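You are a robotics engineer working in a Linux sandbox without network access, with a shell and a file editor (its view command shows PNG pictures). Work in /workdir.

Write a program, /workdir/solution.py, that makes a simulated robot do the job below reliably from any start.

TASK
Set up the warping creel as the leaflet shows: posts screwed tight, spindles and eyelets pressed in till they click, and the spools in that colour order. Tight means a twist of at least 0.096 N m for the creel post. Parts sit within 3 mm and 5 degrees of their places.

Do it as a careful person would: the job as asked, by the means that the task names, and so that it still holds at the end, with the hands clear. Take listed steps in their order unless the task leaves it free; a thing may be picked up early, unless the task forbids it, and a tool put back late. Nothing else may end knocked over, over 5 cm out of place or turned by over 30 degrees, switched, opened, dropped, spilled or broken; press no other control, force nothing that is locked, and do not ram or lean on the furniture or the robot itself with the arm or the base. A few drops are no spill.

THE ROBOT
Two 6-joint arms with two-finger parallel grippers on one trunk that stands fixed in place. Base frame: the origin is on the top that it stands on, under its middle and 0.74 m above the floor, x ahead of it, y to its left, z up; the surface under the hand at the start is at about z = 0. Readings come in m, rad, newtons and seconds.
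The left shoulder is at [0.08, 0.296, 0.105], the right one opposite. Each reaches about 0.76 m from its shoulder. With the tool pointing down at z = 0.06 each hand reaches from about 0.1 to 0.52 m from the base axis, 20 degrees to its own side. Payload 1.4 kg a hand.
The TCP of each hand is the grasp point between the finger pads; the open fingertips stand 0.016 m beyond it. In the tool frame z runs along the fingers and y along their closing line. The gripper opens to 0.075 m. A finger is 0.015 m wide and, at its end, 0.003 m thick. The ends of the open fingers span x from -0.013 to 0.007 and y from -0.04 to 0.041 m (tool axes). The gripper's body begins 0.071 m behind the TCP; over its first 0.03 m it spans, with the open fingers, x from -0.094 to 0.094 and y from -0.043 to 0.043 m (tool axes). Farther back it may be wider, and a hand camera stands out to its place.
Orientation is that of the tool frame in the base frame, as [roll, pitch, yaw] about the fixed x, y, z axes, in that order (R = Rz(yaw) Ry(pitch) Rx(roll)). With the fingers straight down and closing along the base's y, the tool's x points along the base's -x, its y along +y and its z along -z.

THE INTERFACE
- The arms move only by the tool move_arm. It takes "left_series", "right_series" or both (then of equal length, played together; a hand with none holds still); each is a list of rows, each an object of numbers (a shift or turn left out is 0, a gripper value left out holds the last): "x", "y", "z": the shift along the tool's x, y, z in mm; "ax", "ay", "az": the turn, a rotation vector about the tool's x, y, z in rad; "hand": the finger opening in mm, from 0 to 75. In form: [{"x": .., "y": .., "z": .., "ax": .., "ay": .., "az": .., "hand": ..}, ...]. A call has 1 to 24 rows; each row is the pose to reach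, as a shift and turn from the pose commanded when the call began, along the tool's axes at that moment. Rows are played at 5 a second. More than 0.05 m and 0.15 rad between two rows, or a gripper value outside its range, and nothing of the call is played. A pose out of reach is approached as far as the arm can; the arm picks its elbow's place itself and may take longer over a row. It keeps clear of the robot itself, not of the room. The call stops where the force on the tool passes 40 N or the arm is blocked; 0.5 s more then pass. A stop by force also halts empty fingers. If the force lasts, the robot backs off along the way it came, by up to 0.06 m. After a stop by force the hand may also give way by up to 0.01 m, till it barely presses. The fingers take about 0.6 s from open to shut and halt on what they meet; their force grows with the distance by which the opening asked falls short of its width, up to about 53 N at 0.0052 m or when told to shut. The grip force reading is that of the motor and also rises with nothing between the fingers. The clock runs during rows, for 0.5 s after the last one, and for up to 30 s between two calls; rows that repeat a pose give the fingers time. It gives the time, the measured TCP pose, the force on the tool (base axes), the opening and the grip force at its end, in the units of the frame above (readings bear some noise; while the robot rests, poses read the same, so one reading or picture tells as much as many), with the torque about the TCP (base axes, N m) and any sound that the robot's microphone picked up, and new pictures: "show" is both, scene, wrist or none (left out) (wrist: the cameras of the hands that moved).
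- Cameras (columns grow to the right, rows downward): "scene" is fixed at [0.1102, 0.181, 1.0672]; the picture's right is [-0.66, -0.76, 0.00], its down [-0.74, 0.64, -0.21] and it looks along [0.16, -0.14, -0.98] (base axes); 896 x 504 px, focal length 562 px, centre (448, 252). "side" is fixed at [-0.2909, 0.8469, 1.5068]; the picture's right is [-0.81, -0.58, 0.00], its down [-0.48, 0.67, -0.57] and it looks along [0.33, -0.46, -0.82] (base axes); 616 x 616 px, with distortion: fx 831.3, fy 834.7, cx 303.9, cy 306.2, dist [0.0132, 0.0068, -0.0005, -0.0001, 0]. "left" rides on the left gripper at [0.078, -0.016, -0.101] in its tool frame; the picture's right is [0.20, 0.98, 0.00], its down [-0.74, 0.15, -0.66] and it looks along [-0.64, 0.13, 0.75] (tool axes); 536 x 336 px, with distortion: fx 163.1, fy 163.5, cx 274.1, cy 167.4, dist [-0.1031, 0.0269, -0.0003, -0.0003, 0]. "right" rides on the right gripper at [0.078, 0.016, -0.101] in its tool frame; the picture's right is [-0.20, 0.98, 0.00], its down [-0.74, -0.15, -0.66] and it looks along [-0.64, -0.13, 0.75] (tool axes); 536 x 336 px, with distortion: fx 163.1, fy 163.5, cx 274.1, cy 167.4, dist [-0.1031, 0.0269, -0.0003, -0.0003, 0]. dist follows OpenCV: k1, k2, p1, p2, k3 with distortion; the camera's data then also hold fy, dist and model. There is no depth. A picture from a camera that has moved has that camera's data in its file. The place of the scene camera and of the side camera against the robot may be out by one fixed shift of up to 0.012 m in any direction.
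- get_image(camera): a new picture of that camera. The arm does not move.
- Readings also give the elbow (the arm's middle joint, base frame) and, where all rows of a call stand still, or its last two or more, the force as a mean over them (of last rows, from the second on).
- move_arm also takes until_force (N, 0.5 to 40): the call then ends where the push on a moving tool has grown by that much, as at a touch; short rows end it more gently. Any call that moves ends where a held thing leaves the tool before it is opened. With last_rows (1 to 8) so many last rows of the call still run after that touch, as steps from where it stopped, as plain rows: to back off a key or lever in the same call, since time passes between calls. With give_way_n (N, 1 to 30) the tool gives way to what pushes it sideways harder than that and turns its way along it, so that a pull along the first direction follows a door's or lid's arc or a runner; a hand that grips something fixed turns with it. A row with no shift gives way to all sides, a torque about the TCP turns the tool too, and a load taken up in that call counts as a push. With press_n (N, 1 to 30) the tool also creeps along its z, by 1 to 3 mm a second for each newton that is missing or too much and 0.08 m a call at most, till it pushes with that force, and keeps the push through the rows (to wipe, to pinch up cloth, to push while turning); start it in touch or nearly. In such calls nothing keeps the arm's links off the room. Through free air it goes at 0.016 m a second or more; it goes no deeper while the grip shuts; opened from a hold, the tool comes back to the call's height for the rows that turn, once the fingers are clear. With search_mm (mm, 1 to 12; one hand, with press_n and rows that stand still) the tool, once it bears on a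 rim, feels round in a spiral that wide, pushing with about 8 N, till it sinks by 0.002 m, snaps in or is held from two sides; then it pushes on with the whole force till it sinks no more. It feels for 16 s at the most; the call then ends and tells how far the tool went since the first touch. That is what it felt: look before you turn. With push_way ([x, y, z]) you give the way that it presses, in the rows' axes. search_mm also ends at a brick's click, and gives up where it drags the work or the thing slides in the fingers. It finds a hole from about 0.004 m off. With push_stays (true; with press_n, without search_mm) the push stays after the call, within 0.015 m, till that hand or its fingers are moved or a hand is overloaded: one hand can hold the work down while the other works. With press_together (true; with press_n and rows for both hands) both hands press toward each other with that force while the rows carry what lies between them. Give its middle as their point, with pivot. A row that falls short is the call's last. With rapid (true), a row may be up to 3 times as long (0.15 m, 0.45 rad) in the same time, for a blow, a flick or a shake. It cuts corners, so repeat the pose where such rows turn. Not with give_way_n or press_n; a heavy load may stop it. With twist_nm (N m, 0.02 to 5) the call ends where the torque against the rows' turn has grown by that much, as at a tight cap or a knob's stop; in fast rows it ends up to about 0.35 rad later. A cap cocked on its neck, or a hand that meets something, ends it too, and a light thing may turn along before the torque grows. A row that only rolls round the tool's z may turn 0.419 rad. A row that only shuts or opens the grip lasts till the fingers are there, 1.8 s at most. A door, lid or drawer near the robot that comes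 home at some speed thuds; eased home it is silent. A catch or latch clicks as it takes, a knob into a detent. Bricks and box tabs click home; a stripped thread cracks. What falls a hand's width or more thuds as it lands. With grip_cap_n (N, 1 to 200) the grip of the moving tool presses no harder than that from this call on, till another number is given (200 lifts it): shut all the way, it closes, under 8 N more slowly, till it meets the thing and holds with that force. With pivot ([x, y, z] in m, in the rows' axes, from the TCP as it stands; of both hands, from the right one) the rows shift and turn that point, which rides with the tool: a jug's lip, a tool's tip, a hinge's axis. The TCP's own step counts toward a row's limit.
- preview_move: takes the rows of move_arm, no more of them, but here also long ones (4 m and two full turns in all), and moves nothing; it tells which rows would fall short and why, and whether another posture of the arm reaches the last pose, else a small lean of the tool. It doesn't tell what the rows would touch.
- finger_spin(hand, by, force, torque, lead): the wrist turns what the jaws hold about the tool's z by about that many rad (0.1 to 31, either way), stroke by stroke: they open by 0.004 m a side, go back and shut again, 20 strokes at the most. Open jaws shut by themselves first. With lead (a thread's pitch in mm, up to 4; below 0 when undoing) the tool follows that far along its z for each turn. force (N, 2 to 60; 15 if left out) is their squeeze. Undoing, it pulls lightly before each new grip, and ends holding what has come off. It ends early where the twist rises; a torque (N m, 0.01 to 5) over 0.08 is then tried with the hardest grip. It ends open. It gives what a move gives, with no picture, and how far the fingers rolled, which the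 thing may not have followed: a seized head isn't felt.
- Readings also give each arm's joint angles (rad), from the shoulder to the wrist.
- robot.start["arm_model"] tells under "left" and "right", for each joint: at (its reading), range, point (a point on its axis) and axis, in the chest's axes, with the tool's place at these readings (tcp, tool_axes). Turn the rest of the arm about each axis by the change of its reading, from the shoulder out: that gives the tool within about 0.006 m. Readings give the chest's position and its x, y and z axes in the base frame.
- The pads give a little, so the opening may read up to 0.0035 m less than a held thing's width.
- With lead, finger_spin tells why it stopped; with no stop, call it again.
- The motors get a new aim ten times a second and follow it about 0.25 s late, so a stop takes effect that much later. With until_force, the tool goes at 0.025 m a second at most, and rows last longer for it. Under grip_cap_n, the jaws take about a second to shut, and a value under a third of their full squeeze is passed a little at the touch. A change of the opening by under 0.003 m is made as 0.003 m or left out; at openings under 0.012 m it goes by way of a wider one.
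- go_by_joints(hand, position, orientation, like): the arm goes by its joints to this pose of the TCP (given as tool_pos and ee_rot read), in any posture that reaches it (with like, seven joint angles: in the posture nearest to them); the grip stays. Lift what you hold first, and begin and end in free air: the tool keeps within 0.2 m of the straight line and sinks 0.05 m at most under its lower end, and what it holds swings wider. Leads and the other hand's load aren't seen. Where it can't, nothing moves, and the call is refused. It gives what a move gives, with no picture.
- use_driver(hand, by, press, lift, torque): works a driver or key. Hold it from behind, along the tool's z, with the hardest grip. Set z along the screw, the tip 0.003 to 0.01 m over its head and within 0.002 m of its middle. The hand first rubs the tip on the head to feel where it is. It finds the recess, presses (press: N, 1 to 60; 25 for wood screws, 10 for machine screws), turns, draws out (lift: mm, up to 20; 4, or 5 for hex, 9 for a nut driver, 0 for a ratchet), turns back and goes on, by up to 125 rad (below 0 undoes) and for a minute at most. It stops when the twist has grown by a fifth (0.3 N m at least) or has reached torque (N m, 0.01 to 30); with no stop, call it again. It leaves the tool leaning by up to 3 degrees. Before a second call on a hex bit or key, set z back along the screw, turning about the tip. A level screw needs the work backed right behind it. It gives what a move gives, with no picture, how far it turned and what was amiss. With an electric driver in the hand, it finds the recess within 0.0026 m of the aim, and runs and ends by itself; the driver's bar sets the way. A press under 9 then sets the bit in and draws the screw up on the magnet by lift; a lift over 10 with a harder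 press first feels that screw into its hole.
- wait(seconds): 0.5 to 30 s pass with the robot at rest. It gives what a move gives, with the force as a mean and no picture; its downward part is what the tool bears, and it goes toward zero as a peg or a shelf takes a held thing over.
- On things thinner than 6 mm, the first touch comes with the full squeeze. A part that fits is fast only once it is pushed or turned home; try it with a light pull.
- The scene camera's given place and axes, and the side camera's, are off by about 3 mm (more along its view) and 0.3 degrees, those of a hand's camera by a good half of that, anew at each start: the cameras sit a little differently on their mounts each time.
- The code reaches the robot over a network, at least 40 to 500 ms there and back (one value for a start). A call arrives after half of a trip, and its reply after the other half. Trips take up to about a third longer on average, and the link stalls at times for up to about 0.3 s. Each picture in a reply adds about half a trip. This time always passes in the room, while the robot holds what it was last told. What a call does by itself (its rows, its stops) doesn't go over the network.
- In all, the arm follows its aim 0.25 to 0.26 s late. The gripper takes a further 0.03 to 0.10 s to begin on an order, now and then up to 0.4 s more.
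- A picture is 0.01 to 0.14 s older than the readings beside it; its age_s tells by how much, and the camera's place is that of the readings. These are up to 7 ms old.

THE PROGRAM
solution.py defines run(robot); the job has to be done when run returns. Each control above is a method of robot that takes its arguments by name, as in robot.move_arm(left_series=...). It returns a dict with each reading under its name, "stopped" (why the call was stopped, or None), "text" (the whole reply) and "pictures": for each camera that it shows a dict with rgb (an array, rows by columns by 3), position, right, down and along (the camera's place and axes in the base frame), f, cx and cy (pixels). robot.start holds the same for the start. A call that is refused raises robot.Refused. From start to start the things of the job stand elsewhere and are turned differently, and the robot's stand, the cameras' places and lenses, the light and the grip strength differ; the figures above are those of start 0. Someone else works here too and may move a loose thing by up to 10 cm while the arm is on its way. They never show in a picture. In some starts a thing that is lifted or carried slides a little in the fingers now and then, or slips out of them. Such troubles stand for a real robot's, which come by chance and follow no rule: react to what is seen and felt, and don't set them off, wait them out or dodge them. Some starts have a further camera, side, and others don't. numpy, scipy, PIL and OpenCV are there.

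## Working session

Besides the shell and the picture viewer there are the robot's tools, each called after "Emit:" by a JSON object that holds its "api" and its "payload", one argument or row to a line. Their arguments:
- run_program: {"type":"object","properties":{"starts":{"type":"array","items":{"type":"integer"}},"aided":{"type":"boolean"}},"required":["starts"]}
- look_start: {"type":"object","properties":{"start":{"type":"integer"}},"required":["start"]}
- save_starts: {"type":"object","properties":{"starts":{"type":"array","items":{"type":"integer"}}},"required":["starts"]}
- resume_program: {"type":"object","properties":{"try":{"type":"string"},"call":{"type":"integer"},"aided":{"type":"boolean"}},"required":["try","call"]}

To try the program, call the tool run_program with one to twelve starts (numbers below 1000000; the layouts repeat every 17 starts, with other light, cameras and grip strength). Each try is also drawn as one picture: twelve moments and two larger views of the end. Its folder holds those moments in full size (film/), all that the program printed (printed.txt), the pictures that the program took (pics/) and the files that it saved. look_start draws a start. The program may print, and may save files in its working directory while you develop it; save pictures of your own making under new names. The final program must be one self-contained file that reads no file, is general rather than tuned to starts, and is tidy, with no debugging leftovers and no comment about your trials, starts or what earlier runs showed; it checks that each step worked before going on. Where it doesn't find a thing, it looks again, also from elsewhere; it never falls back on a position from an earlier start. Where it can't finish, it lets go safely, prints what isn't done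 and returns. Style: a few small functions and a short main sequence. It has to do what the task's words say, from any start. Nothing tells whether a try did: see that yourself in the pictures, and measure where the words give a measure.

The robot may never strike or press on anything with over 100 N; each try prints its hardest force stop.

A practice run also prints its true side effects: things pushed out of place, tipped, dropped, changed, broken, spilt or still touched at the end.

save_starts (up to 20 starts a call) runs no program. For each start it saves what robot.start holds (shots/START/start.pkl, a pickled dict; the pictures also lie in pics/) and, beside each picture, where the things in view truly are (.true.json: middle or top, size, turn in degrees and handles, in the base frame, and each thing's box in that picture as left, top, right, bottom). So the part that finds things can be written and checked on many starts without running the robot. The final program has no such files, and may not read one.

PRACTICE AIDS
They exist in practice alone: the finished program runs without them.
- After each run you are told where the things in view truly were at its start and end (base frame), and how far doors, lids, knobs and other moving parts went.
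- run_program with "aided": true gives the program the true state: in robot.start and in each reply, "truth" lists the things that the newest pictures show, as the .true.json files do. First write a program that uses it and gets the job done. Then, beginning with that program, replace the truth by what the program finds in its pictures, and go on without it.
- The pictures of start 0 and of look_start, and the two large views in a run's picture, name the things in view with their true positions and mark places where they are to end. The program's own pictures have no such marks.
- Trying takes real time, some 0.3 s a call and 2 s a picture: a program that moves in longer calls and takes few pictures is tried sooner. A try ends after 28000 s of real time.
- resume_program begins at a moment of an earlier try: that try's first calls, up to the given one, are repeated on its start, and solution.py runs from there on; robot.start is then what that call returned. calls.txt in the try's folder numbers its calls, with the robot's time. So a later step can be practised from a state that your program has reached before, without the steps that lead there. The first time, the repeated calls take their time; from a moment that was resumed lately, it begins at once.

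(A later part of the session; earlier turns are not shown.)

```bash
cd /workdir; cat src/a_geo.py src/f_grasp.py; cat devrun.py
```

```text
import itertools
from collections import namedtuple
from functools import cached_property

import cv2
import numpy as np
from scipy.sparse.csgraph import dijkstra
from scipy.spatial.transform import Rotation

# ---------------------------------------------------------------- geometry and kinematics

X, Y, Z = np.eye(3)
MM, DEG = 0.001, np.pi / 180
inv, norm = np.linalg.inv, np.linalg.norm


def log(*words):  # dev
    log.out(*words)  # dev
log.out = print  # dev


def unit(v):
    return v / np.maximum(norm(v, axis=-1, keepdims=True), 1e-12)


def pose(shift=(0, 0, 0), turn=(0, 0, 0)):
    """4x4 pose(s) from shift(s) and rotation vector(s)."""
    shift, turn = np.broadcast_arrays(np.asarray(shift, float), np.asarray(turn, float))
    out = np.zeros(shift.shape[:-1] + (4, 4))
    out[..., :3, :3] = Rotation.from_rotvec(turn.reshape(-1, 3).copy()).as_matrix().reshape(out[..., :3, :3].shape)
    out[..., :3, 3], out[..., 3, 3] = shift, 1
    return out


def frame(origin, x, z):
    """Pose with this z axis and its x axis as near to x as can be."""
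    z = unit(np.asarray(z, float))
    y = unit(np.cross(z, x))
    return np.vstack([np.column_stack([np.cross(y, z), y, z, origin]), [0, 0, 0, 1]])


def twist(m):
    """Shift and rotation vector of a pose."""
    return np.r_[m[:3, 3], Rotation.from_matrix(m[:3, :3]).as_rotvec()]


def apply(m, points):
    return np.asarray(points, float) @ np.swapaxes(m[..., :3, :3], -1, -2) + (m[..., None, :3, 3] if m.ndim > 2 else m[:3, 3])


def about_z(angles):
    return pose((0, 0, 0), Z * np.asarray(angles)[..., None])


def heading(angle):
    return np.stack([np.cos(angle), np.sin(angle), np.zeros_like(angle)], -1)


SHOULDER = {'left': np.array([0.06, 0.3, 0.105]), 'right': np.array([0.06, -0.3, 0.105])}
AXES = np.array([Z, Y, Y, Y, -Z, X])
LINKS = np.array([[0, 0, 0], [0.02, 0, 0], [0, 0, 0.264], [0.245, 0, 0.06], [0.074, 0, 0], [0, 0, 0]])
TOOL = frame([0.1663, 0, -0.044], -Z, X)
LOW = np.array([-2.5, -1.536, -1.536, -1.536, -1.536, -2.059])
HIGH = np.array([2.5, 2.059, 1.45, 1.536, 1.536, 2.059])


def link_frames(q, side):
    """Frames of the six links and of the tool at joint angles q (..., 6)."""
    q = np.asarray(q, float)
    m, out = pose(SHOULDER[side]), []
    for i in range(6):
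        m = m @ pose(LINKS[i], q[..., i, None] * AXES[i])
        out.append(m)
    return out + [m @ TOOL]


def forward(q, side):
    return link_frames(q, side)[-1]


def inverse(m, side):
    """Joint angles (elbow up) for tool pose(s) m; NaN where out of reach."""
    x, z = m[..., :3, 0], m[..., :3, 2]
    wrist = m[..., :3, 3] + TOOL[2, 3] * x - TOOL[0, 3] * z - SHOULDER[side]
    yaw = np.arctan2(wrist[..., 1], wrist[..., 0])
    c, s = np.cos(yaw), np.sin(yaw)
    pitch = np.arctan2(-z[..., 2], z[..., 0] * c + z[..., 1] * s)
    out = np.hypot(wrist[..., 0], wrist[..., 1]) - LINKS[1, 0] - LINKS[4, 0] * np.cos(pitch)
    up = wrist[..., 2] + LINKS[4, 0] * np.sin(pitch)
    a, b, d = norm(LINKS[2]), norm(LINKS[3]), np.hypot(out, up)
    with np.errstate(invalid='ignore'):
        shoulder = np.arctan2(out, up) - np.arccos((a * a + d * d - b * b) / (2 * a * d))
        elbow = np.arccos((d * d - a * a - b * b) / (2 * a * b)) - np.arctan2(LINKS[3, 0], LINKS[3, 2])
    top = np.stack([np.sin(pitch) * c, np.sin(pitch) * s, np.cos(pitch)], -1)
    return np.stack([yaw, shoulder, elbow, (pitch - shoulder - elbow + np.pi) % (2 * np.pi) - np.pi,
                     np.arcsin(np.clip(z[..., 0] * s - z[..., 1] * c, -1, 1)),
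                     np.arctan2(-(np.cross(top, x) * z).sum(-1), -(top * x).sum(-1))], -1)


def joint_room(q):
    """Angle left to the nearest joint limit; negative if beyond it or out of reach."""
    return np.nan_to_num(np.minimum(q - LOW, HIGH - q).min(-1), nan=-1)
from e_plan import *

# ---------------------------------------------------------------- choosing a grasp

PAD, HOVER, LIFT = -3 * MM, 12 * MM, 25 * MM
Grip = namedtuple('Grip', 'spots reaches width spare force entry release tilt endwise', defaults=[False])
# For each kind of thing: the spots (x, z) at which to hold it, how far beyond the TCP these may lie, its width, the spare
# opening, the squeeze, its heights over home as it enters its seat and as it is let go, and its tilt when put down.
GRIPS = {'post': Grip([(0, z) for z in (0.12, 0.135, 0.1, 0.08)], (0.006, 0.0105), 0.02, 0.022, 50, 0.011, 0.004, 90 * DEG),
         'spindle': Grip([(0, z) for z in (0.035, 0.02, 0.05, 0.07)], (0.008, 0.0115), 0.012, 0.016, 50, 0.017, 0.003, 95.3 * DEG),
         'eyelet': Grip([(0, 0.0065), (0, 0.0085)], (0.007, 0.009, 0.011), 0.019, 0.012, 30, 0.014, 0.005, 90 * DEG),
         'rail': Grip([(x, 0.011) for x in (0, 0.03, -0.03, 0.06, -0.06, 0.09, -0.09, 0.115, -0.115, 0.135, -0.135)],
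                      (0.008,), 0.03, 0.014, 55, 0.012, 0.003, 0),
         **dict.fromkeys(COLOURS, Grip([(0, z) for z in (0.05, 0.06, 0.035)], (0.006,), 0.046, 0.014, 25, 0.088, 0.002, 0))}
# Grips that serve only to get a thing out of a tight place.
MAKESHIFTS = {'eyelet': [GRIPS['eyelet']._replace(spots=[(0, -0.008), (0, -0.011)], width=0.012, spare=0.014),
                         GRIPS['eyelet']._replace(spots=[(0, -0.001)], width=0.026, endwise=True)]}
# The hold is the tool in the frame of the thing, once that frame is turned by the turn.
Grasp = namedtuple('Grasp', 'merit arm grip hold opening turn')


def grasp_pose(spot, lean, reach, endwise=False):
    """The tool in the frame of a thing that it holds."""
    return pose((spot[0], 0, spot[1]), X * np.pi / 2 * endwise) @ pose((0, 0, 0), Y * lean) @ DOWN @ pose((-PAD, 0, -reach))


def fits_hand(thing, holds):
    return thing.shape.distance(apply(holds, PALM[:, :3])).min(-1) > 0.016


def ease(arm, tools, opening, rise, ignore, least):
    """How well each of these tool poses, and the way straight up from it, suits the arm; -inf where it won't do."""
    merit = np.full(tools.shape[:-2], -np.inf)
    good = (np.abs(tools[..., 2, 1]) < 0.4) & (tools[..., 2, 2] < 0.1)
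    good[good] = joint_room(inverse(inv(arm.foot()) @ tools[good], arm.side)) > -0.1
    if not good.any():
        return merit
    q = arm.posture(pose(Z * np.array([0, 3 * MM, rise / 2, rise])[:, None, None]) @ tools[good])
    spare, gaps = room(q).min(0), np.zeros(q.shape[:2])
    fine = spare > 0.015
    for k in range(4):
        for part in np.array_split(np.flatnonzero(fine), fine.sum() // 200 + 1) if fine.any() else []:
            gaps[k, part] = clearance(arm, q[k, part], opening, ignore, alone=True)
        fine &= gaps[k] > least
    value = (np.interp(gaps[1:].min(0) / MM, [-5, 5, 15], [-5, 5.5, 6.5]) + np.interp(spare, [0, 0.08, 0.16], [-4.5, 0.8, 1.5])
             - 3 * np.abs(tools[good][:, 2, 1]) - tools[good][:, 2, 2])
    value -= sum(4 * (norm(q[0] - shunned, axis=1) < 0.35) for shunned in arm.shunned)
    merit[good] = np.where(fine, value, -np.inf)
    return merit


def rate(arm, thing, grip, places, holds, spare=0.7, rise=LIFT, step=10, least=0.5 * MM):
    """For each place of a thing and each hold, the merit of the best turn of the thing, and that turn."""
    turns = about_z(np.arange(0, 360, step if thing.shape.rods else 180) * DEG)
    if thing.shape.boxes:
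        turns = np.vstack([turns @ pose((0, 0, 0), X * roll * DEG) for roll in (0, 3, -3, 6, -6)])
    merit = ease(arm, places[..., None, None, :, :] @ turns @ holds[:, None], grip.width + spare * grip.spare, rise, [thing], least)
    merit -= 30 * np.abs(turns[:, 2, 1])
    return merit.max(-1), turns[merit.argmax(-1)]


def rate_at_seat(arm, thing, seat, holds, **options):
    grip = GRIPS[thing.kind]
    return rate(arm, thing, grip, seat.at(grip.release), holds, rise=grip.entry + HOVER - grip.release, **options)


class Reach:
    """The ways in which one arm can take a thing from where it is, with one grip."""

    def __init__(self, arm, thing, grip):
        self.arm, self.thing, self.grip = arm, thing, grip
        holds, cost, reach = map(np.array, zip(*[
            (grasp_pose(spot, lean * DEG, reach, grip.endwise), 0.3 * i + 150 * reach, reach) for i, spot in enumerate(grip.spots)
            for reach in grip.reaches for lean in ([0] if grip.endwise else range(-140, 141, 5))]))
        clear = fits_hand(thing, holds)
        self.holds, self.cost, self.plain = holds[clear], cost[clear], np.flatnonzero(reach[clear] == reach.max())

    @cached_property
    def picks(self):
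        """The merit and turn of each hold where the thing is, and the opening; in a tight place that is narrower."""
        best, where = None, self.thing.pose
        for spare, least in ((1, 0.5 * MM), (0.4, 0), (0.3, -2 * MM)):
            merit, turns = rate(self.arm, self.thing, self.grip, where, self.holds, spare, LIFT, 20 if where[2, 2] > 0.9 else 10, least)
            merit = merit - self.cost - 3 * (1 - spare)
            if best is None or merit.max() > best[0].max():
                best = merit, turns, self.grip.width + spare * self.grip.spare
            if best[0].max() > 1:
                break
        return best

    def grasp(self, merit, i):
        return Grasp(merit, self.arm, self.grip, self.holds[i], self.picks[2], self.picks[1][i])

    def direct(self, seat):
        """The best grasp that takes the thing to its seat, or None."""
        picks, best = self.picks[0], None
        order = np.argsort(-picks)[:np.isfinite(picks).sum()]
        for batch in np.array_split(order, len(order) // 16 + 1) if len(order) else []:
            if best and best.merit > picks[batch[0]] + 8:
                break
            merit = picks[batch] + rate_at_seat(self.arm, self.thing, seat, self.holds[batch])[0]
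            if merit.max() > (best.merit if best else -np.inf):
                best = self.grasp(merit.max(), batch[merit.argmax()])
        return best

    def varied(self, merits):
        """A few of the best holds, no two with the same lean."""
        chosen = []
        for i in np.argsort(-merits)[:np.isfinite(merits).sum()]:
            if (self.holds[chosen, :3, 2] @ self.holds[i, :3, 2] < np.cos(12 * DEG)).all():
                chosen.append(i)
        return np.array(chosen[:8 if self.grip.tilt else 3], int)


def resting_places(thing, n=400):
    """Poses in which a thing can be put down in the open, on the bare table or in a tray."""
    world, ground, size = thing.world, Ground(thing.world), norm(np.diff(thing.shape.bounds, axis=0))
    height = ground.at(GRID)
    flat = (world.bare & (height == 0)) | (np.abs(height - TRAY_FLOOR) < MM)
    spots = GRID[cv2.distanceTransform(flat.astype(np.uint8), cv2.DIST_L2, 3) * CELL > min(size / 2 + 0.02, 0.05)]
    spots = spots[np.min([norm(spots - at, axis=1) for at in SHOULDER.values()], 0) < 0.5]
    spots = spots[world.rng.integers(len(spots), size=n)]
    places = np.c_[spots[:, :2], world.rng.uniform(0, 2 * np.pi, n), [GRIPS[thing.kind].tilt] * n]
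    places[:, :2] -= heading(places[:, 2])[:, :2] * np.sin(places[:, 3:]) * thing.shape.bounds.mean(0)[2]
    poses, balls = ground.rest(thing.shape, places), thing.shape.balls
    others = [other for other in world.things if other is not thing]
    level = poses[:, 2, 3] - ground.at(spots) < 0.016
    return poses[level & (solid_gap(others, apply(poses, balls[:, :3]) + 0.008 * Z, balls[:, 3]) > 0.006)]


def rate_at_rest(arm, thing, grip, places, holds, **options):
    return rate(arm, thing, grip, places, holds, step=20 if grip.endwise else 180 if grip.tilt else 40, **options)


def by_way_of_rest(reaches, makeshifts, seat):
    """Grasps that take a thing to a resting place from which it can be taken to its seat, each with that place."""
    thing, grip = reaches[0].thing, reaches[0].grip
    places = resting_places(thing)
    onward = np.full(len(places), -np.inf)
    for reach in reaches:
        puts = np.full(len(reach.cost), -np.inf)
        puts[reach.plain] = rate_at_seat(reach.arm, thing, seat, reach.holds[reach.plain], step=20)[0] - reach.cost[reach.plain]
        holds = reach.varied(puts)
        if len(holds):
            onward = np.maximum(onward, (rate_at_rest(reach.arm, thing, grip, places, reach.holds[holds], spare=1)[0] + puts[holds]).max(1))
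    onward -= 2 * norm(places[:, :3, 3] - thing.pose[:3, 3], axis=1)
    options = []
    for batch in np.array_split(np.argsort(-onward), len(places) // 40 + 1):
        for reach in reaches + makeshifts:
            holds = reach.varied(reach.picks[0])
            if len(holds):
                puts = rate_at_rest(reach.arm, thing, reach.grip, places[batch], reach.holds[holds])[0]
                merit = onward[batch, None] + reach.picks[0][holds] + puts - (18 if reach in reaches else 20)
                i, k = np.unravel_index(merit.argmax(), merit.shape)
                options.append((reach.grasp(merit[i, k], holds[k]), places[batch[i]]))
        if any(np.isfinite(grasp.merit) for grasp, _ in options):
            break
    return options


def plan(thing, seat):
    """A grasp for a thing, and the place at which it is to be put down first, if it can't go straight to its seat."""
    reaches, makeshifts = ([Reach(arm, thing, grip) for arm in thing.world.arms for grip in grips]
                           for grips in ([GRIPS[thing.kind]], MAKESHIFTS.get(thing.kind, [])))
    options = [(grasp, None) for grasp in (reach.direct(seat) for reach in reaches) if grasp]
    if not any(grasp.merit > 10 for grasp, _ in options):
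        options += by_way_of_rest(reaches, makeshifts, seat)
    return max((option for option in options if np.isfinite(option[0].merit)), key=lambda option: option[0].merit, default=(None, None))


def stand_off(arm, tool, opening, distance=0.035):
    """The pose near this one from which the open hand has the clearest straight way to it."""
    ways = unit(np.array([Z, -tool[:3, 2], Z - tool[:3, 2], tool[:3, 0], tool[:3, 0] + Z, -tool[:3, 0] + Z, -tool[:3, 0]]))
    poses = pose(ways[:, None] * np.linspace(0.25, 1, 4)[:, None] * distance) @ tool
    q = arm.posture(poses)
    gaps = np.where(usable(q), clearance(arm, np.nan_to_num(q).reshape(-1, 6), opening).reshape(-1, 4), -1)
    merit = np.minimum(gaps.min(1), 4 * MM) + 0.1 * np.minimum(gaps[:, -1], 10 * MM) - 0.1 * MM * np.arange(len(ways))
    return poses[merit.argmax(), -1] if merit.max() > -0.5 else tool


def stroke(arm, post, hold):
    """The longest run of postures in which the hand turns clockwise with a post."""
    q = arm.posture(post.pose @ about_z(-np.arange(0, 720, 6.5) * DEG) @ hold)
    good = room(q) > 0.03
    if good.any():
        good[good] = clearance(arm, q[good], 0.04, [post], alone=True) > 6 * MM
    return q[max((run[good[run]] for run in np.split(np.arange(len(q)), np.flatnonzero(~good))), key=len)]


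def turning_hold(post):
    """The arm and the hold that give the longest strokes with a post."""
    holds = [grasp_pose((0, height), lean * DEG, 0) for lean in (0, -8, -16, -24, 8, 16, 24) for height in (0.125, 0.11, 0.09)]
    return max(((arm, hold) for arm in post.world.arms for hold in holds if fits_hand(post, hold)),
               key=lambda option: min(len(stroke(option[0], post, option[1])), 30) - 15 * abs(option[1][0, 2]))


def yielding(arm, q, point):
    """How far beyond postures q the joints have to be aimed for each newton that bears down on a point."""
    moments = joint_moments(link_frames(q, arm.side), apply(inv(arm.foot()), point), -Z)
    return moments * (1 / STIFFNESS + np.abs(arm.error[12:18]))


def push_poses(arm, point, n=2500):
    """Tool poses about a point in which the shut fingertips can bear down on it, and what each costs."""
    rng = arm.world.rng
    turns = pose((0, 0, 0), heading(rng.uniform(0, 2 * np.pi, n)) * rng.uniform(0, 1.1, (n, 1))) @ about_z(rng.uniform(0, 2 * np.pi, n)) @ DOWN
    tools = turns @ pose(np.clip(5 * turns[:, 2, :3], -1, 1) * [0.007, 0.003, 0] - [-0.002, 0, 0.016])
    q = arm.posture(pose(point + np.array([0, 0.016])[:, None, None] * Z) @ tools)
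    good = (room(q) > 0.03).all(0)
    tools, q = tools[good], q[0, good]
    give = yielding(arm, q, point) if len(q) else q
    cost = np.where(joint_room(q + 25 * give) > 0.02, 35 * norm(give, axis=1) + 0.1 * tools[:, 2, 2], np.inf)
    cost += 0.1 * (joint_room(q + 35 * give) < 0.02) + sum(0.1 * (norm(q - shunned, axis=1) < 0.35) for shunned in arm.shunned)
    best = np.argsort(cost)[:min(np.isfinite(cost).sum(), 40)]
    return [(cost[i], arm, tools[i]) for i in best if clearance(arm, arm.posture(pose(point + 0.012 * Z) @ tools[i])[None], 0, alone=True) > 7 * MM]
"""dev only: runs the job with logging and checkpoints"""
import os; os.environ['OMP_NUM_THREADS']='1'; os.environ['OPENBLAS_NUM_THREADS']='1'
import sys,pickle,time,traceback,shutil
if not os.path.exists('src'): shutil.copytree('/workdir/src','src',ignore=shutil.ignore_patterns('__pycache__'))
sys.path[:0]=[os.path.abspath('src'),'/workdir']
from i_main import *
import g_look,h_skill
cv2.setNumThreads(1)
np.set_printoptions(precision=1,suppress=True,linewidth=170)
def extra(r): return [l[:160] for l in r['text'].split('\n') if l.strip() and not l.startswith(('t:','left_','right_','chest','left joints','right joints','stops so far'))]
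class Rec:
    now=None
    def __init__(s,robot): s.real=robot; s.start=robot.start; s.n=0; s.t=0; s.last=None; Rec.now=s
    def __getstate__(s): return dict(n=s.n,t=s.t,start=None,last=None)
    def __getattr__(s,k):
        if k.startswith('__') or k=='real': raise AttributeError(k)
        f=getattr(s.real,k)
        def g(**kw):
            s.n+=1; r=s.last=f(**kw); s.t=r.get('t',s.t); e=extra(r) if k!='get_image' else []
            if e: log('   !!',e)
            return r
        return g
def log(*w):
    with open('log.txt','a') as f: print('%4d %4.0f'%(Rec.now.n,Rec.now.t),*w,file=f)
_call=Arm.call
def call(arm,aims,opening=None,**o):
    q0=arm.q; ok=_call(arm,aims,opening,**o)
    with open('moves.pkl','ab') as f: pickle.dump(dict(n=Rec.now.n,side=arm.side,q0=q0,q=arm.q,aims=inverse(np.array(aims),arm.side),way=arm.way,ok=ok,held=arm.held and arm.held.kind,lag=arm.lag,force=arm.force,
       who=[f.name for f in traceback.extract_stack()[-7:-1]]),f)
    return ok
Arm.call=call
import a_geo; a_geo.log.out=log
import zlib,io
class Slim(pickle.Pickler):
    def persistent_id(s,o):
        if isinstance(o,Shape): return ('shape',[k for k,v in SHAPES.items() if v is o][0])
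        if isinstance(o,Rec): return ('rec',)
        if isinstance(o,dict) and 'text' in o: return ('reply',o.get('text'))
        if isinstance(o,np.ndarray) and o.ndim==2 and o.shape[0]==o.shape[1]>100 and o.dtype==float: return ('cov',o.astype(np.float32))
def snap(shop,n):
    os.makedirs('st',exist_ok=True); b=io.BytesIO(); Slim(b).dump(shop); open('st/%d.z'%n,'wb').write(zlib.compress(b.getvalue(),1))
_look=Shop.look
def look(shop,arm=None,picture=None):
    before=[(t.kind,t.pose) for t in shop.seen]; snap(shop,Rec.now.n+(picture is None))
    v=_look(shop,arm,picture); R=Rec.now
    rec=dict(n=R.n,name=arm.side if arm else 'scene',pose=v.pose,focal=v.focal,centre=v.centre,dist=v.dist,mask=np.packbits(v.mask>0),size=v.mask.shape,fitted=v.fitted,
      things=[(t.kind,t.pose,t.trust,v.tally.get(t),t.parent.__class__.__name__ if t.parent is None else (t.parent.kind or 'hand')) for t in shop.seen],before=before,
      hands=[(a.hand.pose,a.opening,a.q) for a in shop.arms],truth=(R.last or {}).get('truth'))
    with open('looks.pkl','ab') as f: pickle.dump(rec,f)
    if not v.fitted and v.tally: log('   unfitted look',rec['name'])
    return v
Shop.look=look; View.fitted=False
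def save(name,shop,seats):
    pickle.dump((shop,seats),open('ck%s.pkl'%name,'wb')); log('CHECKPOINT',name,'cpu %.0f'%time.process_time())
def load(path):
    shop,seats=pickle.load(open(path,'rb'))
    for t in shop.nodes:
        if t.kind: t.shape=SHAPES[t.kind]
    return shop,seats
def job(robot,resume=None,upto=99,skip=()):
    seats=[]
    if resume:
        shop,seats=load('/workdir/runs/'+resume); shop.robot.real=robot; Rec.now=shop.robot
    else: shop=Shop(Rec(robot))
    try:
        if not resume: seats=seats_of(shop.base,survey(shop)); save('s',shop,seats)
        for i,seat in enumerate(seats[:upto]):
            if not seat.done and i not in skip: mount(shop,seat); save(i,shop,seats)
        log('ALL DONE')
    except Exception:
        log(traceback.format_exc()); print('FAILED',sys.exc_info()[1]); save('x',shop,seats)
    clear_hands(shop); log('end cpu %.0f'%time.process_time())
```

```bash
cd /workdir; cat src/c_track.py
```

```text
from b_shape import *

# ---------------------------------------------------------------- the model of the work place


def spread(*values):
    """Standard deviations of a pose: three in mm, three in degrees."""
    return np.array(values) * np.repeat([MM, DEG], 3)


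class Node:
    """A pose, given against a parent, whose uncertainty the world keeps; a thing if it has a kind."""

    def __init__(self, world, local=None, sigma=(0,) * 6, parent=None, kind=None):
        self.world, self.parent, self.kind, self.shape = world, parent, kind, SHAPES.get(kind)
        self.known, self.local, self.trust, self.tries = local is not None, np.eye(4) if local is None else local, 0, 0
        self.slots = world.enrol(self, sigma)

    @property
    def pose(self):
        return self.local if self.parent is None else self.parent.pose @ self.local

    def shift(self, step):
        self.local = self.local @ pose(step[:3], step[3:])

    def sensitivity(self):
        """Twist of the node, in its own axes, for each of its unknowns."""
        return np.eye(6)

    def lineage(self):
        return [self] + (self.parent.lineage() if self.parent else [])

    def place(self, where, sigma, parent=None, axes=None):
        """Start anew at this pose in the world, now riding on parent; sigma holds about the frame axes."""
        self.parent, self.local = parent, where if parent is None else inv(parent.pose) @ where
        self.known, self.trust = True, 0
        self.world.forget(self, 0, np.zeros(6))
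        self.world.doubt(self, sigma, where if axes is None else axes)


class World:
    """All nodes, with one covariance of their errors: a Kalman filter that is fed with edges from pictures."""

    def __init__(self):
        self.nodes, self.cov = [], np.zeros((0, 0))

    @property
    def things(self):
        return [node for node in self.nodes if node.shape and node.known]

    @property
    def seen(self):
        return [thing for thing in self.things if thing.shape.seen]

    def enrol(self, node, sigma):
        start, n = len(self.cov), len(sigma)
        self.nodes.append(node)
        self.cov = np.pad(self.cov, (0, n))
        self.cov[start:, start:] = np.diag(np.square(sigma))
        return np.arange(start, start + n)

    def forget(self, node, keep, sigma):
        """Scale what is known of a node's error by keep and add fresh doubt."""
        self.cov[node.slots] *= keep
        self.cov[:, node.slots] *= keep
        self.cov[node.slots, node.slots] += np.square(sigma)

    def doubt(self, node, sigma, axes):
        """Add doubt about a node's pose that holds along and about the axes of a frame."""
        m = inv(node.pose) @ axes
        turn = m[:3, :3]
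        root = np.block([[turn, np.cross(m[:3, 3], turn.T).T], [np.zeros((3, 3)), turn]]) * sigma
        self.cov[np.ix_(node.slots, node.slots)] += root @ root.T

    def jacobian(self, node, points, directions):
        """How far points fixed to a node move along the directions, for each unknown."""
        rows = np.zeros((len(points), len(self.cov)))
        for link in node.lineage() if node else []:
            m = link.pose
            moment = np.cross(points - m[:3, 3], directions)
            rows[:, link.slots] = np.hstack([directions @ m[:3, :3], moment @ m[:3, :3]]) @ link.sensitivity()
        return rows

    def shift(self, step):
        for node in self.nodes:
            node.shift(step[node.slots])

    def cast(self, eye, rays, skin=0.0):
        """Distance and colour of the first thing that each ray meets."""
        with np.errstate(divide='ignore'):
            depth = np.where(rays[:, 2] < 0, -(eye[2] + skin) / rays[:, 2], np.inf)
        colour = np.where(depth < 0.9, COLOUR['table'], COLOUR['unknown'])
        for thing in self.seen:
            m = thing.pose
            start, ways = (eye - m[:3, 3]) @ m[:3, :3], rays @ m[:3, :3]
            entry = thing.shape.entry(start, ways, skin)
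            nearer = entry < depth
            steel = start[2] + entry[nearer] * ways[nearer, 2] < thing.shape.steel_below
            colour[nearer], depth[nearer] = np.where(steel, COLOUR['steel'], thing.shape.colour), entry[nearer]
        return depth, colour

    def state(self):
        return self.cov.copy(), [(node, dict(vars(node))) for node in self.nodes]

    def restore(self, state):
        self.cov = state[0].copy()
        for node, values in state[1]:
            vars(node).update(values)

    def descend(self, view, things, moved, widths):
        """From a first step on, move all nodes till the edges of the things lie on those in the view."""
        after = self.cov
        self.shift(moved)
        for width in widths:
            edges = Edges(self, view.follow(), things).search(int(2.5 * width + 1))
            for _ in range(4):
                points = edges.points()
                miss, trust = edges.match(edges.offsets(points), width)
                rows, weight = edges.jacobian(points), trust * edges.share / max(0.6 * width, 0.5) ** 2
                information = rows.T @ (rows * weight[:, None])
                after = np.linalg.solve(np.eye(len(moved)) + self.cov @ information, self.cov)
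                step = after @ (rows.T @ (weight * miss) + information @ moved) - moved
                self.shift(step)
                view.follow()
                moved = moved + step
        self.cov = (after + after.T) / 2
        return Edges(self, view, things).tally()

    def first_steps(self, view, things):
        """A few steps, drawn from the present doubt, that bring most edges near those in the view."""
        edges, (values, vectors) = Edges(self, view, things), np.linalg.eigh(self.cov)
        draws = np.random.default_rng(0).normal(size=(2500, len(values))) @ (1.4 * vectors * np.sqrt(np.maximum(values, 0))).T
        offsets = draws @ edges.jacobian(edges.points()).T
        doubt = np.sqrt(np.square(offsets).mean()) if offsets.size else 0
        if doubt < 2.5:
            return []
        edges.search(int(min(3 * doubt, 45)), 8)
        merit = np.array([edges.match(row, 0.3 * doubt)[1] @ edges.share for row in offsets])
        steps = []
        for _ in range(4):
            steps.append(draws[merit.argmax()])
            merit[np.square(offsets - offsets[merit.argmax()]).mean(1) < (0.4 * doubt) ** 2] = 0
        return steps

    def attempt(self, view, things):
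        """The tally of the best fit that some first steps lead to, and the state that it would leave."""
        before, steps, tries = self.state(), self.first_steps(view, things), []
        for step in [np.zeros(len(self.cov))] + steps:
            tries.append((self.descend(view, things, step, (6, 3, 1.5, 0.7) if steps else (3, 1.5, 0.7)), self.state()))
            self.restore(before)
        view.follow()
        return max(tries, key=lambda one: one[0].sum(0) @ [-0.2, 1])

    def fit(self, view, things, suspect=None):
        """Bring the model into line with a view, if it can be; gives for each thing its outline expected and shown.

        Things that the view doesn't show where they should be are given to suspect, which may add doubt for a second try."""
        before = self.state()
        tally, after = self.attempt(view, things)
        astray = tally @ [-0.3, 1] < -2
        if suspect and any([suspect(thing) for thing in itertools.compress(things, astray)]):
            second = self.attempt(view, things)
            if (second[0] - tally).sum(0) @ [-0.2, 1] > 5 and (second[0][astray] @ [-0.35, 1]).max() > 2:
                log('   rescued', [(t.kind, a, b) for t, a, b in zip(things, tally, second[0]) if a @ [-0.3, 1] < -2])
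                tally, after = second
        view.fitted = np.maximum(tally @ [-0.3, 1], -2).sum() > 3
        self.restore(after if view.fitted else before)
        view.follow()
        return dict(zip(things, tally))


class View:
    """One picture, taken by the camera at a node."""

    def __init__(self, picture, camera, mask=None):
        self.rgb, self.camera = picture['rgb'], camera
        self.log = np.log(self.rgb.astype(np.float32) + 12)
        self.focal = np.array([picture['f'], picture.get('fy', picture['f'])])
        self.centre = np.array([picture['cx'], picture['cy']]) - 0.5
        self.dist = np.array(picture.get('dist', np.zeros(5)), float)
        self.mask = np.zeros(self.rgb.shape[:2], np.uint8) if mask is None else mask
        self.pose = camera.pose

    def follow(self):
        if self.camera:
            self.pose = self.camera.pose
        return self

    @cached_property
    def cast(self):
        """The colour of the light, judged by the green table."""
        green = self.log[..., 1] > np.maximum(self.log[..., 0], self.log[..., 2]) + 0.03
        green = cv2.erode((green & (self.mask == 0)).astype(np.uint8), np.ones((9, 9))) > 0
        return np.median(self.log[green], 0) - LEVELS[COLOUR['table']] if green.sum() > 200 else np.zeros(3, np.float32)

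    def balanced(self):
        return cv2.GaussianBlur(self.log, (0, 0), 0.8) - self.cast

    def table(self):
        """The pixels that show bare table."""
        like = norm(chroma(self.balanced()) - TINTS[COLOUR['table']], axis=2) < 0.1
        return cv2.erode((like & (self.mask == 0)).astype(np.uint8), np.ones((3, 3)))

    def hide(self, balls):
        """Mask what these balls cover."""
        size = balls[:, 3] / norm(balls[:, :3] - self.pose[:3, 3], axis=1) * self.focal[0] * 1.05 + 2.5
        for pixel, radius in zip(self.project(balls[:, :3]), size):
            if np.abs(pixel).max() < 2000:
                cv2.circle(self.mask, tuple(np.rint(pixel).astype(int)), int(radius + 0.5), 1, -1)

    def project(self, points):
        local = (points - self.pose[:3, 3]) @ self.pose[:3, :3]
        depth = np.maximum(local[..., 2], 0.25 * norm(local, axis=-1) + 1e-9)
        x, y = local[..., 0] / depth, local[..., 1] / depth
        k1, k2, p1, p2, k3 = self.dist
        r = x * x + y * y
        gain = 1 + r * (k1 + r * (k2 + r * k3))
        pixels = np.stack([x * gain + 2 * p1 * x * y + p2 * (r + 2 * x * x),
                           y * gain + p1 * (r + 2 * y * y) + 2 * p2 * x * y], -1) * self.focal + self.centre
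        return np.where((local[..., 2] < depth)[..., None], -1e4, pixels)

    def rays(self, pixels):
        flat = ((pixels - self.centre) / self.focal).reshape(-1, 2)
        if flat.size:
            flat = cv2.undistortPointsIter(flat[:, None], np.eye(3), self.dist, None, None, (cv2.TERM_CRITERIA_COUNT, 25, 0))[:, 0]
        return unit(np.c_[flat, np.ones(len(flat))]) @ self.pose[:3, :3].T

    def sample(self, image, pixels, mode=cv2.INTER_LINEAR):
        out = np.zeros(pixels.shape[:-1] + image.shape[2:], image.dtype)
        if out.size:
            maps = pixels.astype(np.float32).reshape(len(pixels), -1, 2)
            out.flat = cv2.remap(image, maps[..., 0], maps[..., 1], mode, borderMode=cv2.BORDER_REPLICATE)
        return out

    def shows(self, pixels, border=3):
        size = np.array(self.rgb.shape[1::-1])
        inside = ((pixels >= border) & (pixels < size - border)).all(-1)
        column, row = np.moveaxis(np.clip(np.rint(pixels), 0, size - 1).astype(int), -1, 0)
        return inside & (self.mask[row, column] == 0)


def chroma(log):
    """The part of a log colour that shade doesn't change."""
    return log - log.mean(-1, keepdims=True)


LEVELS = np.log(np.array(list(PALETTE.values()), np.float32) + 12)
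TINTS = chroma(LEVELS)


class Edges:
    """The edge points of some things that a view should show, and the edges that it does show near them."""

    def __init__(self, world, view, things):
        self.world, self.view, self.things = world, view, things
        eye, rows, owner = view.pose[:3, 3], [], []
        for i, thing in enumerate(things):
            m = thing.pose
            local = thing.shape.edges_from(apply(inv(m), eye))
            rows.append(np.c_[local[:, :3], apply(m, local[:, :3]), local[:, 3:6] @ m[:3, :3].T, local[:, 12]])
            owner += [i] * len(local)
        rows, owner = np.vstack(rows), np.array(owner, int)
        pixels = view.project(rows[:, 3:6])
        along = view.project(rows[:, 3:6] + MM * rows[:, 6:9]) - pixels
        keep = view.shows(pixels) & (norm(along, axis=1) > 0.08) & (norm(along, axis=1) < 9)
        sight = rows[keep, 3:6] - eye
        keep[keep] = world.cast(eye, unit(sight), 0.4 * MM)[0] > norm(sight, axis=1) - 0.2 * MM
        self.local, self.owner, self.pixels = rows[keep, :3], owner[keep], pixels[keep]
        self.normal = unit(along[keep]) @ [[0, 1], [-1, 0]]
        self.mark = rows[keep, 9].astype(int)
        self.outward = np.sign(((view.project(rows[keep, 3:6] + MM * np.cross(rows[keep, 6:9], Z)) - self.pixels)
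                                * self.normal).sum(1))
        spacing = np.array([thing.shape.spacing for thing in things])[self.owner]
        self.length = norm(along[keep], axis=1) * spacing / MM
        self.share = np.clip(self.length / 6, 0.15, 1)

    def points(self):
        out = np.zeros_like(self.local)
        for i, thing in enumerate(self.things):
            out[self.owner == i] = apply(thing.pose, self.local[self.owner == i])
        return out

    def offsets(self, points):
        """How far across its edge each point now lies from where the search began, in pixels."""
        return ((self.view.project(points) - self.pixels) * self.normal).sum(1)

    def jacobian(self, points):
        slope = np.stack([self.offsets(points + 1e-5 * axis) for axis in (X, Y, Z)], 1)
        slope = (slope - self.offsets(points)[:, None]) / 1e-5
        rows = -self.world.jacobian(self.view.camera, points, slope)
        for i, thing in enumerate(self.things):
            mine = self.owner == i
            rows[mine] += self.world.jacobian(thing, points[mine], slope[mine])
        return rows

    def search(self, reach, count=5):
        """Keep the best few edges within reach of each point, rated by strength and by the colours on their sides."""
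        view, steps = self.view, np.arange(-reach - 2.5, reach + 2.6, 0.5)
        line = self.pixels[:, None] + steps[:, None] * self.normal[:, None]
        along = (self.normal @ [[0, 1], [-1, 0]])[:, None]
        profile = sum(view.sample(view.log, line + k * along) for k in (-0.8, 0, 0.8)) / 3
        value = np.exp(profile)
        strength = norm((value[:, 6:-4] - value[:, 4:-6]), axis=2)
        change = (profile[:, 8:-2] + profile[:, 10:] - profile[:, 2:-8] - profile[:, :-10]) / 2
        contrast = norm(profile[:, 7:-3] - profile[:, 3:-7], axis=2)
        rating = contrast ** 2 / (contrast ** 2 + 0.13 ** 2) * self.colour_match(change) * view.shows(line[:, 5:-5], 1)
        before, peak, after = strength[:, :-2], strength[:, 1:-1], strength[:, 2:]
        rating = np.where((peak > before) & (peak >= after), rating[:, 1:-1], 0)
        place = steps[6:-6] + 0.25 * (after - before) / np.maximum(2 * peak - before - after, 1e-6)
        best = np.argsort(-rating, 1)[:, :count]
        self.found, self.rating = np.take_along_axis(place, best, 1), np.take_along_axis(rating, best, 1)
        return self

    def colour_match(self, change):
        eye = self.view.pose[:3, 3]
        sides = [self.world.cast(eye, self.view.rays(self.pixels + k * self.normal))[1] for k in (-1.2, 1.2)]
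        for side, sign in zip(sides, (-1, 1)):
            inner = (self.mark >= 0) & (self.outward == -sign)
            side[inner] = self.mark[inner]
        wanted = TINTS[sides[1]] - TINTS[sides[0]]
        miss = norm(chroma(change) - wanted[:, None], axis=2) / (0.13 + 0.45 * norm(wanted, axis=1))[:, None]
        match = np.exp(-0.5 * miss ** 2)
        match[(sides[0] == COLOUR['unknown']) | (sides[1] == COLOUR['unknown'])] = 0.6
        hole = self.mark == COLOUR['hole']
        match[hole] = np.clip(change[hole].mean(2) * self.outward[hole, None] / 0.3, 0, 1)
        self.share = self.share * np.where((sides[0] == sides[1]) & ~hole, 0.5, 1)
        return match

    def match(self, offsets, width):
        """For each point the miss to its likeliest edge, and how far that edge is to be trusted."""
        miss = self.found - offsets[:, None]
        trust = self.rating / (1 + (miss / np.reshape(width, (-1, 1))) ** 2) ** 2
        best = trust.argmax(1)[:, None]
        return np.take_along_axis(miss, best, 1)[:, 0], np.take_along_axis(trust, best, 1)[:, 0]

    def tally(self):
        """For each thing the length of outline that the view should show, and how much of it it does show."""
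        trust = self.search(3).match(np.zeros(len(self.pixels)), 1.0)[1]
        return np.stack([np.bincount(self.owner, self.share * part, len(self.things)) for part in (1, trust)], 1)
```

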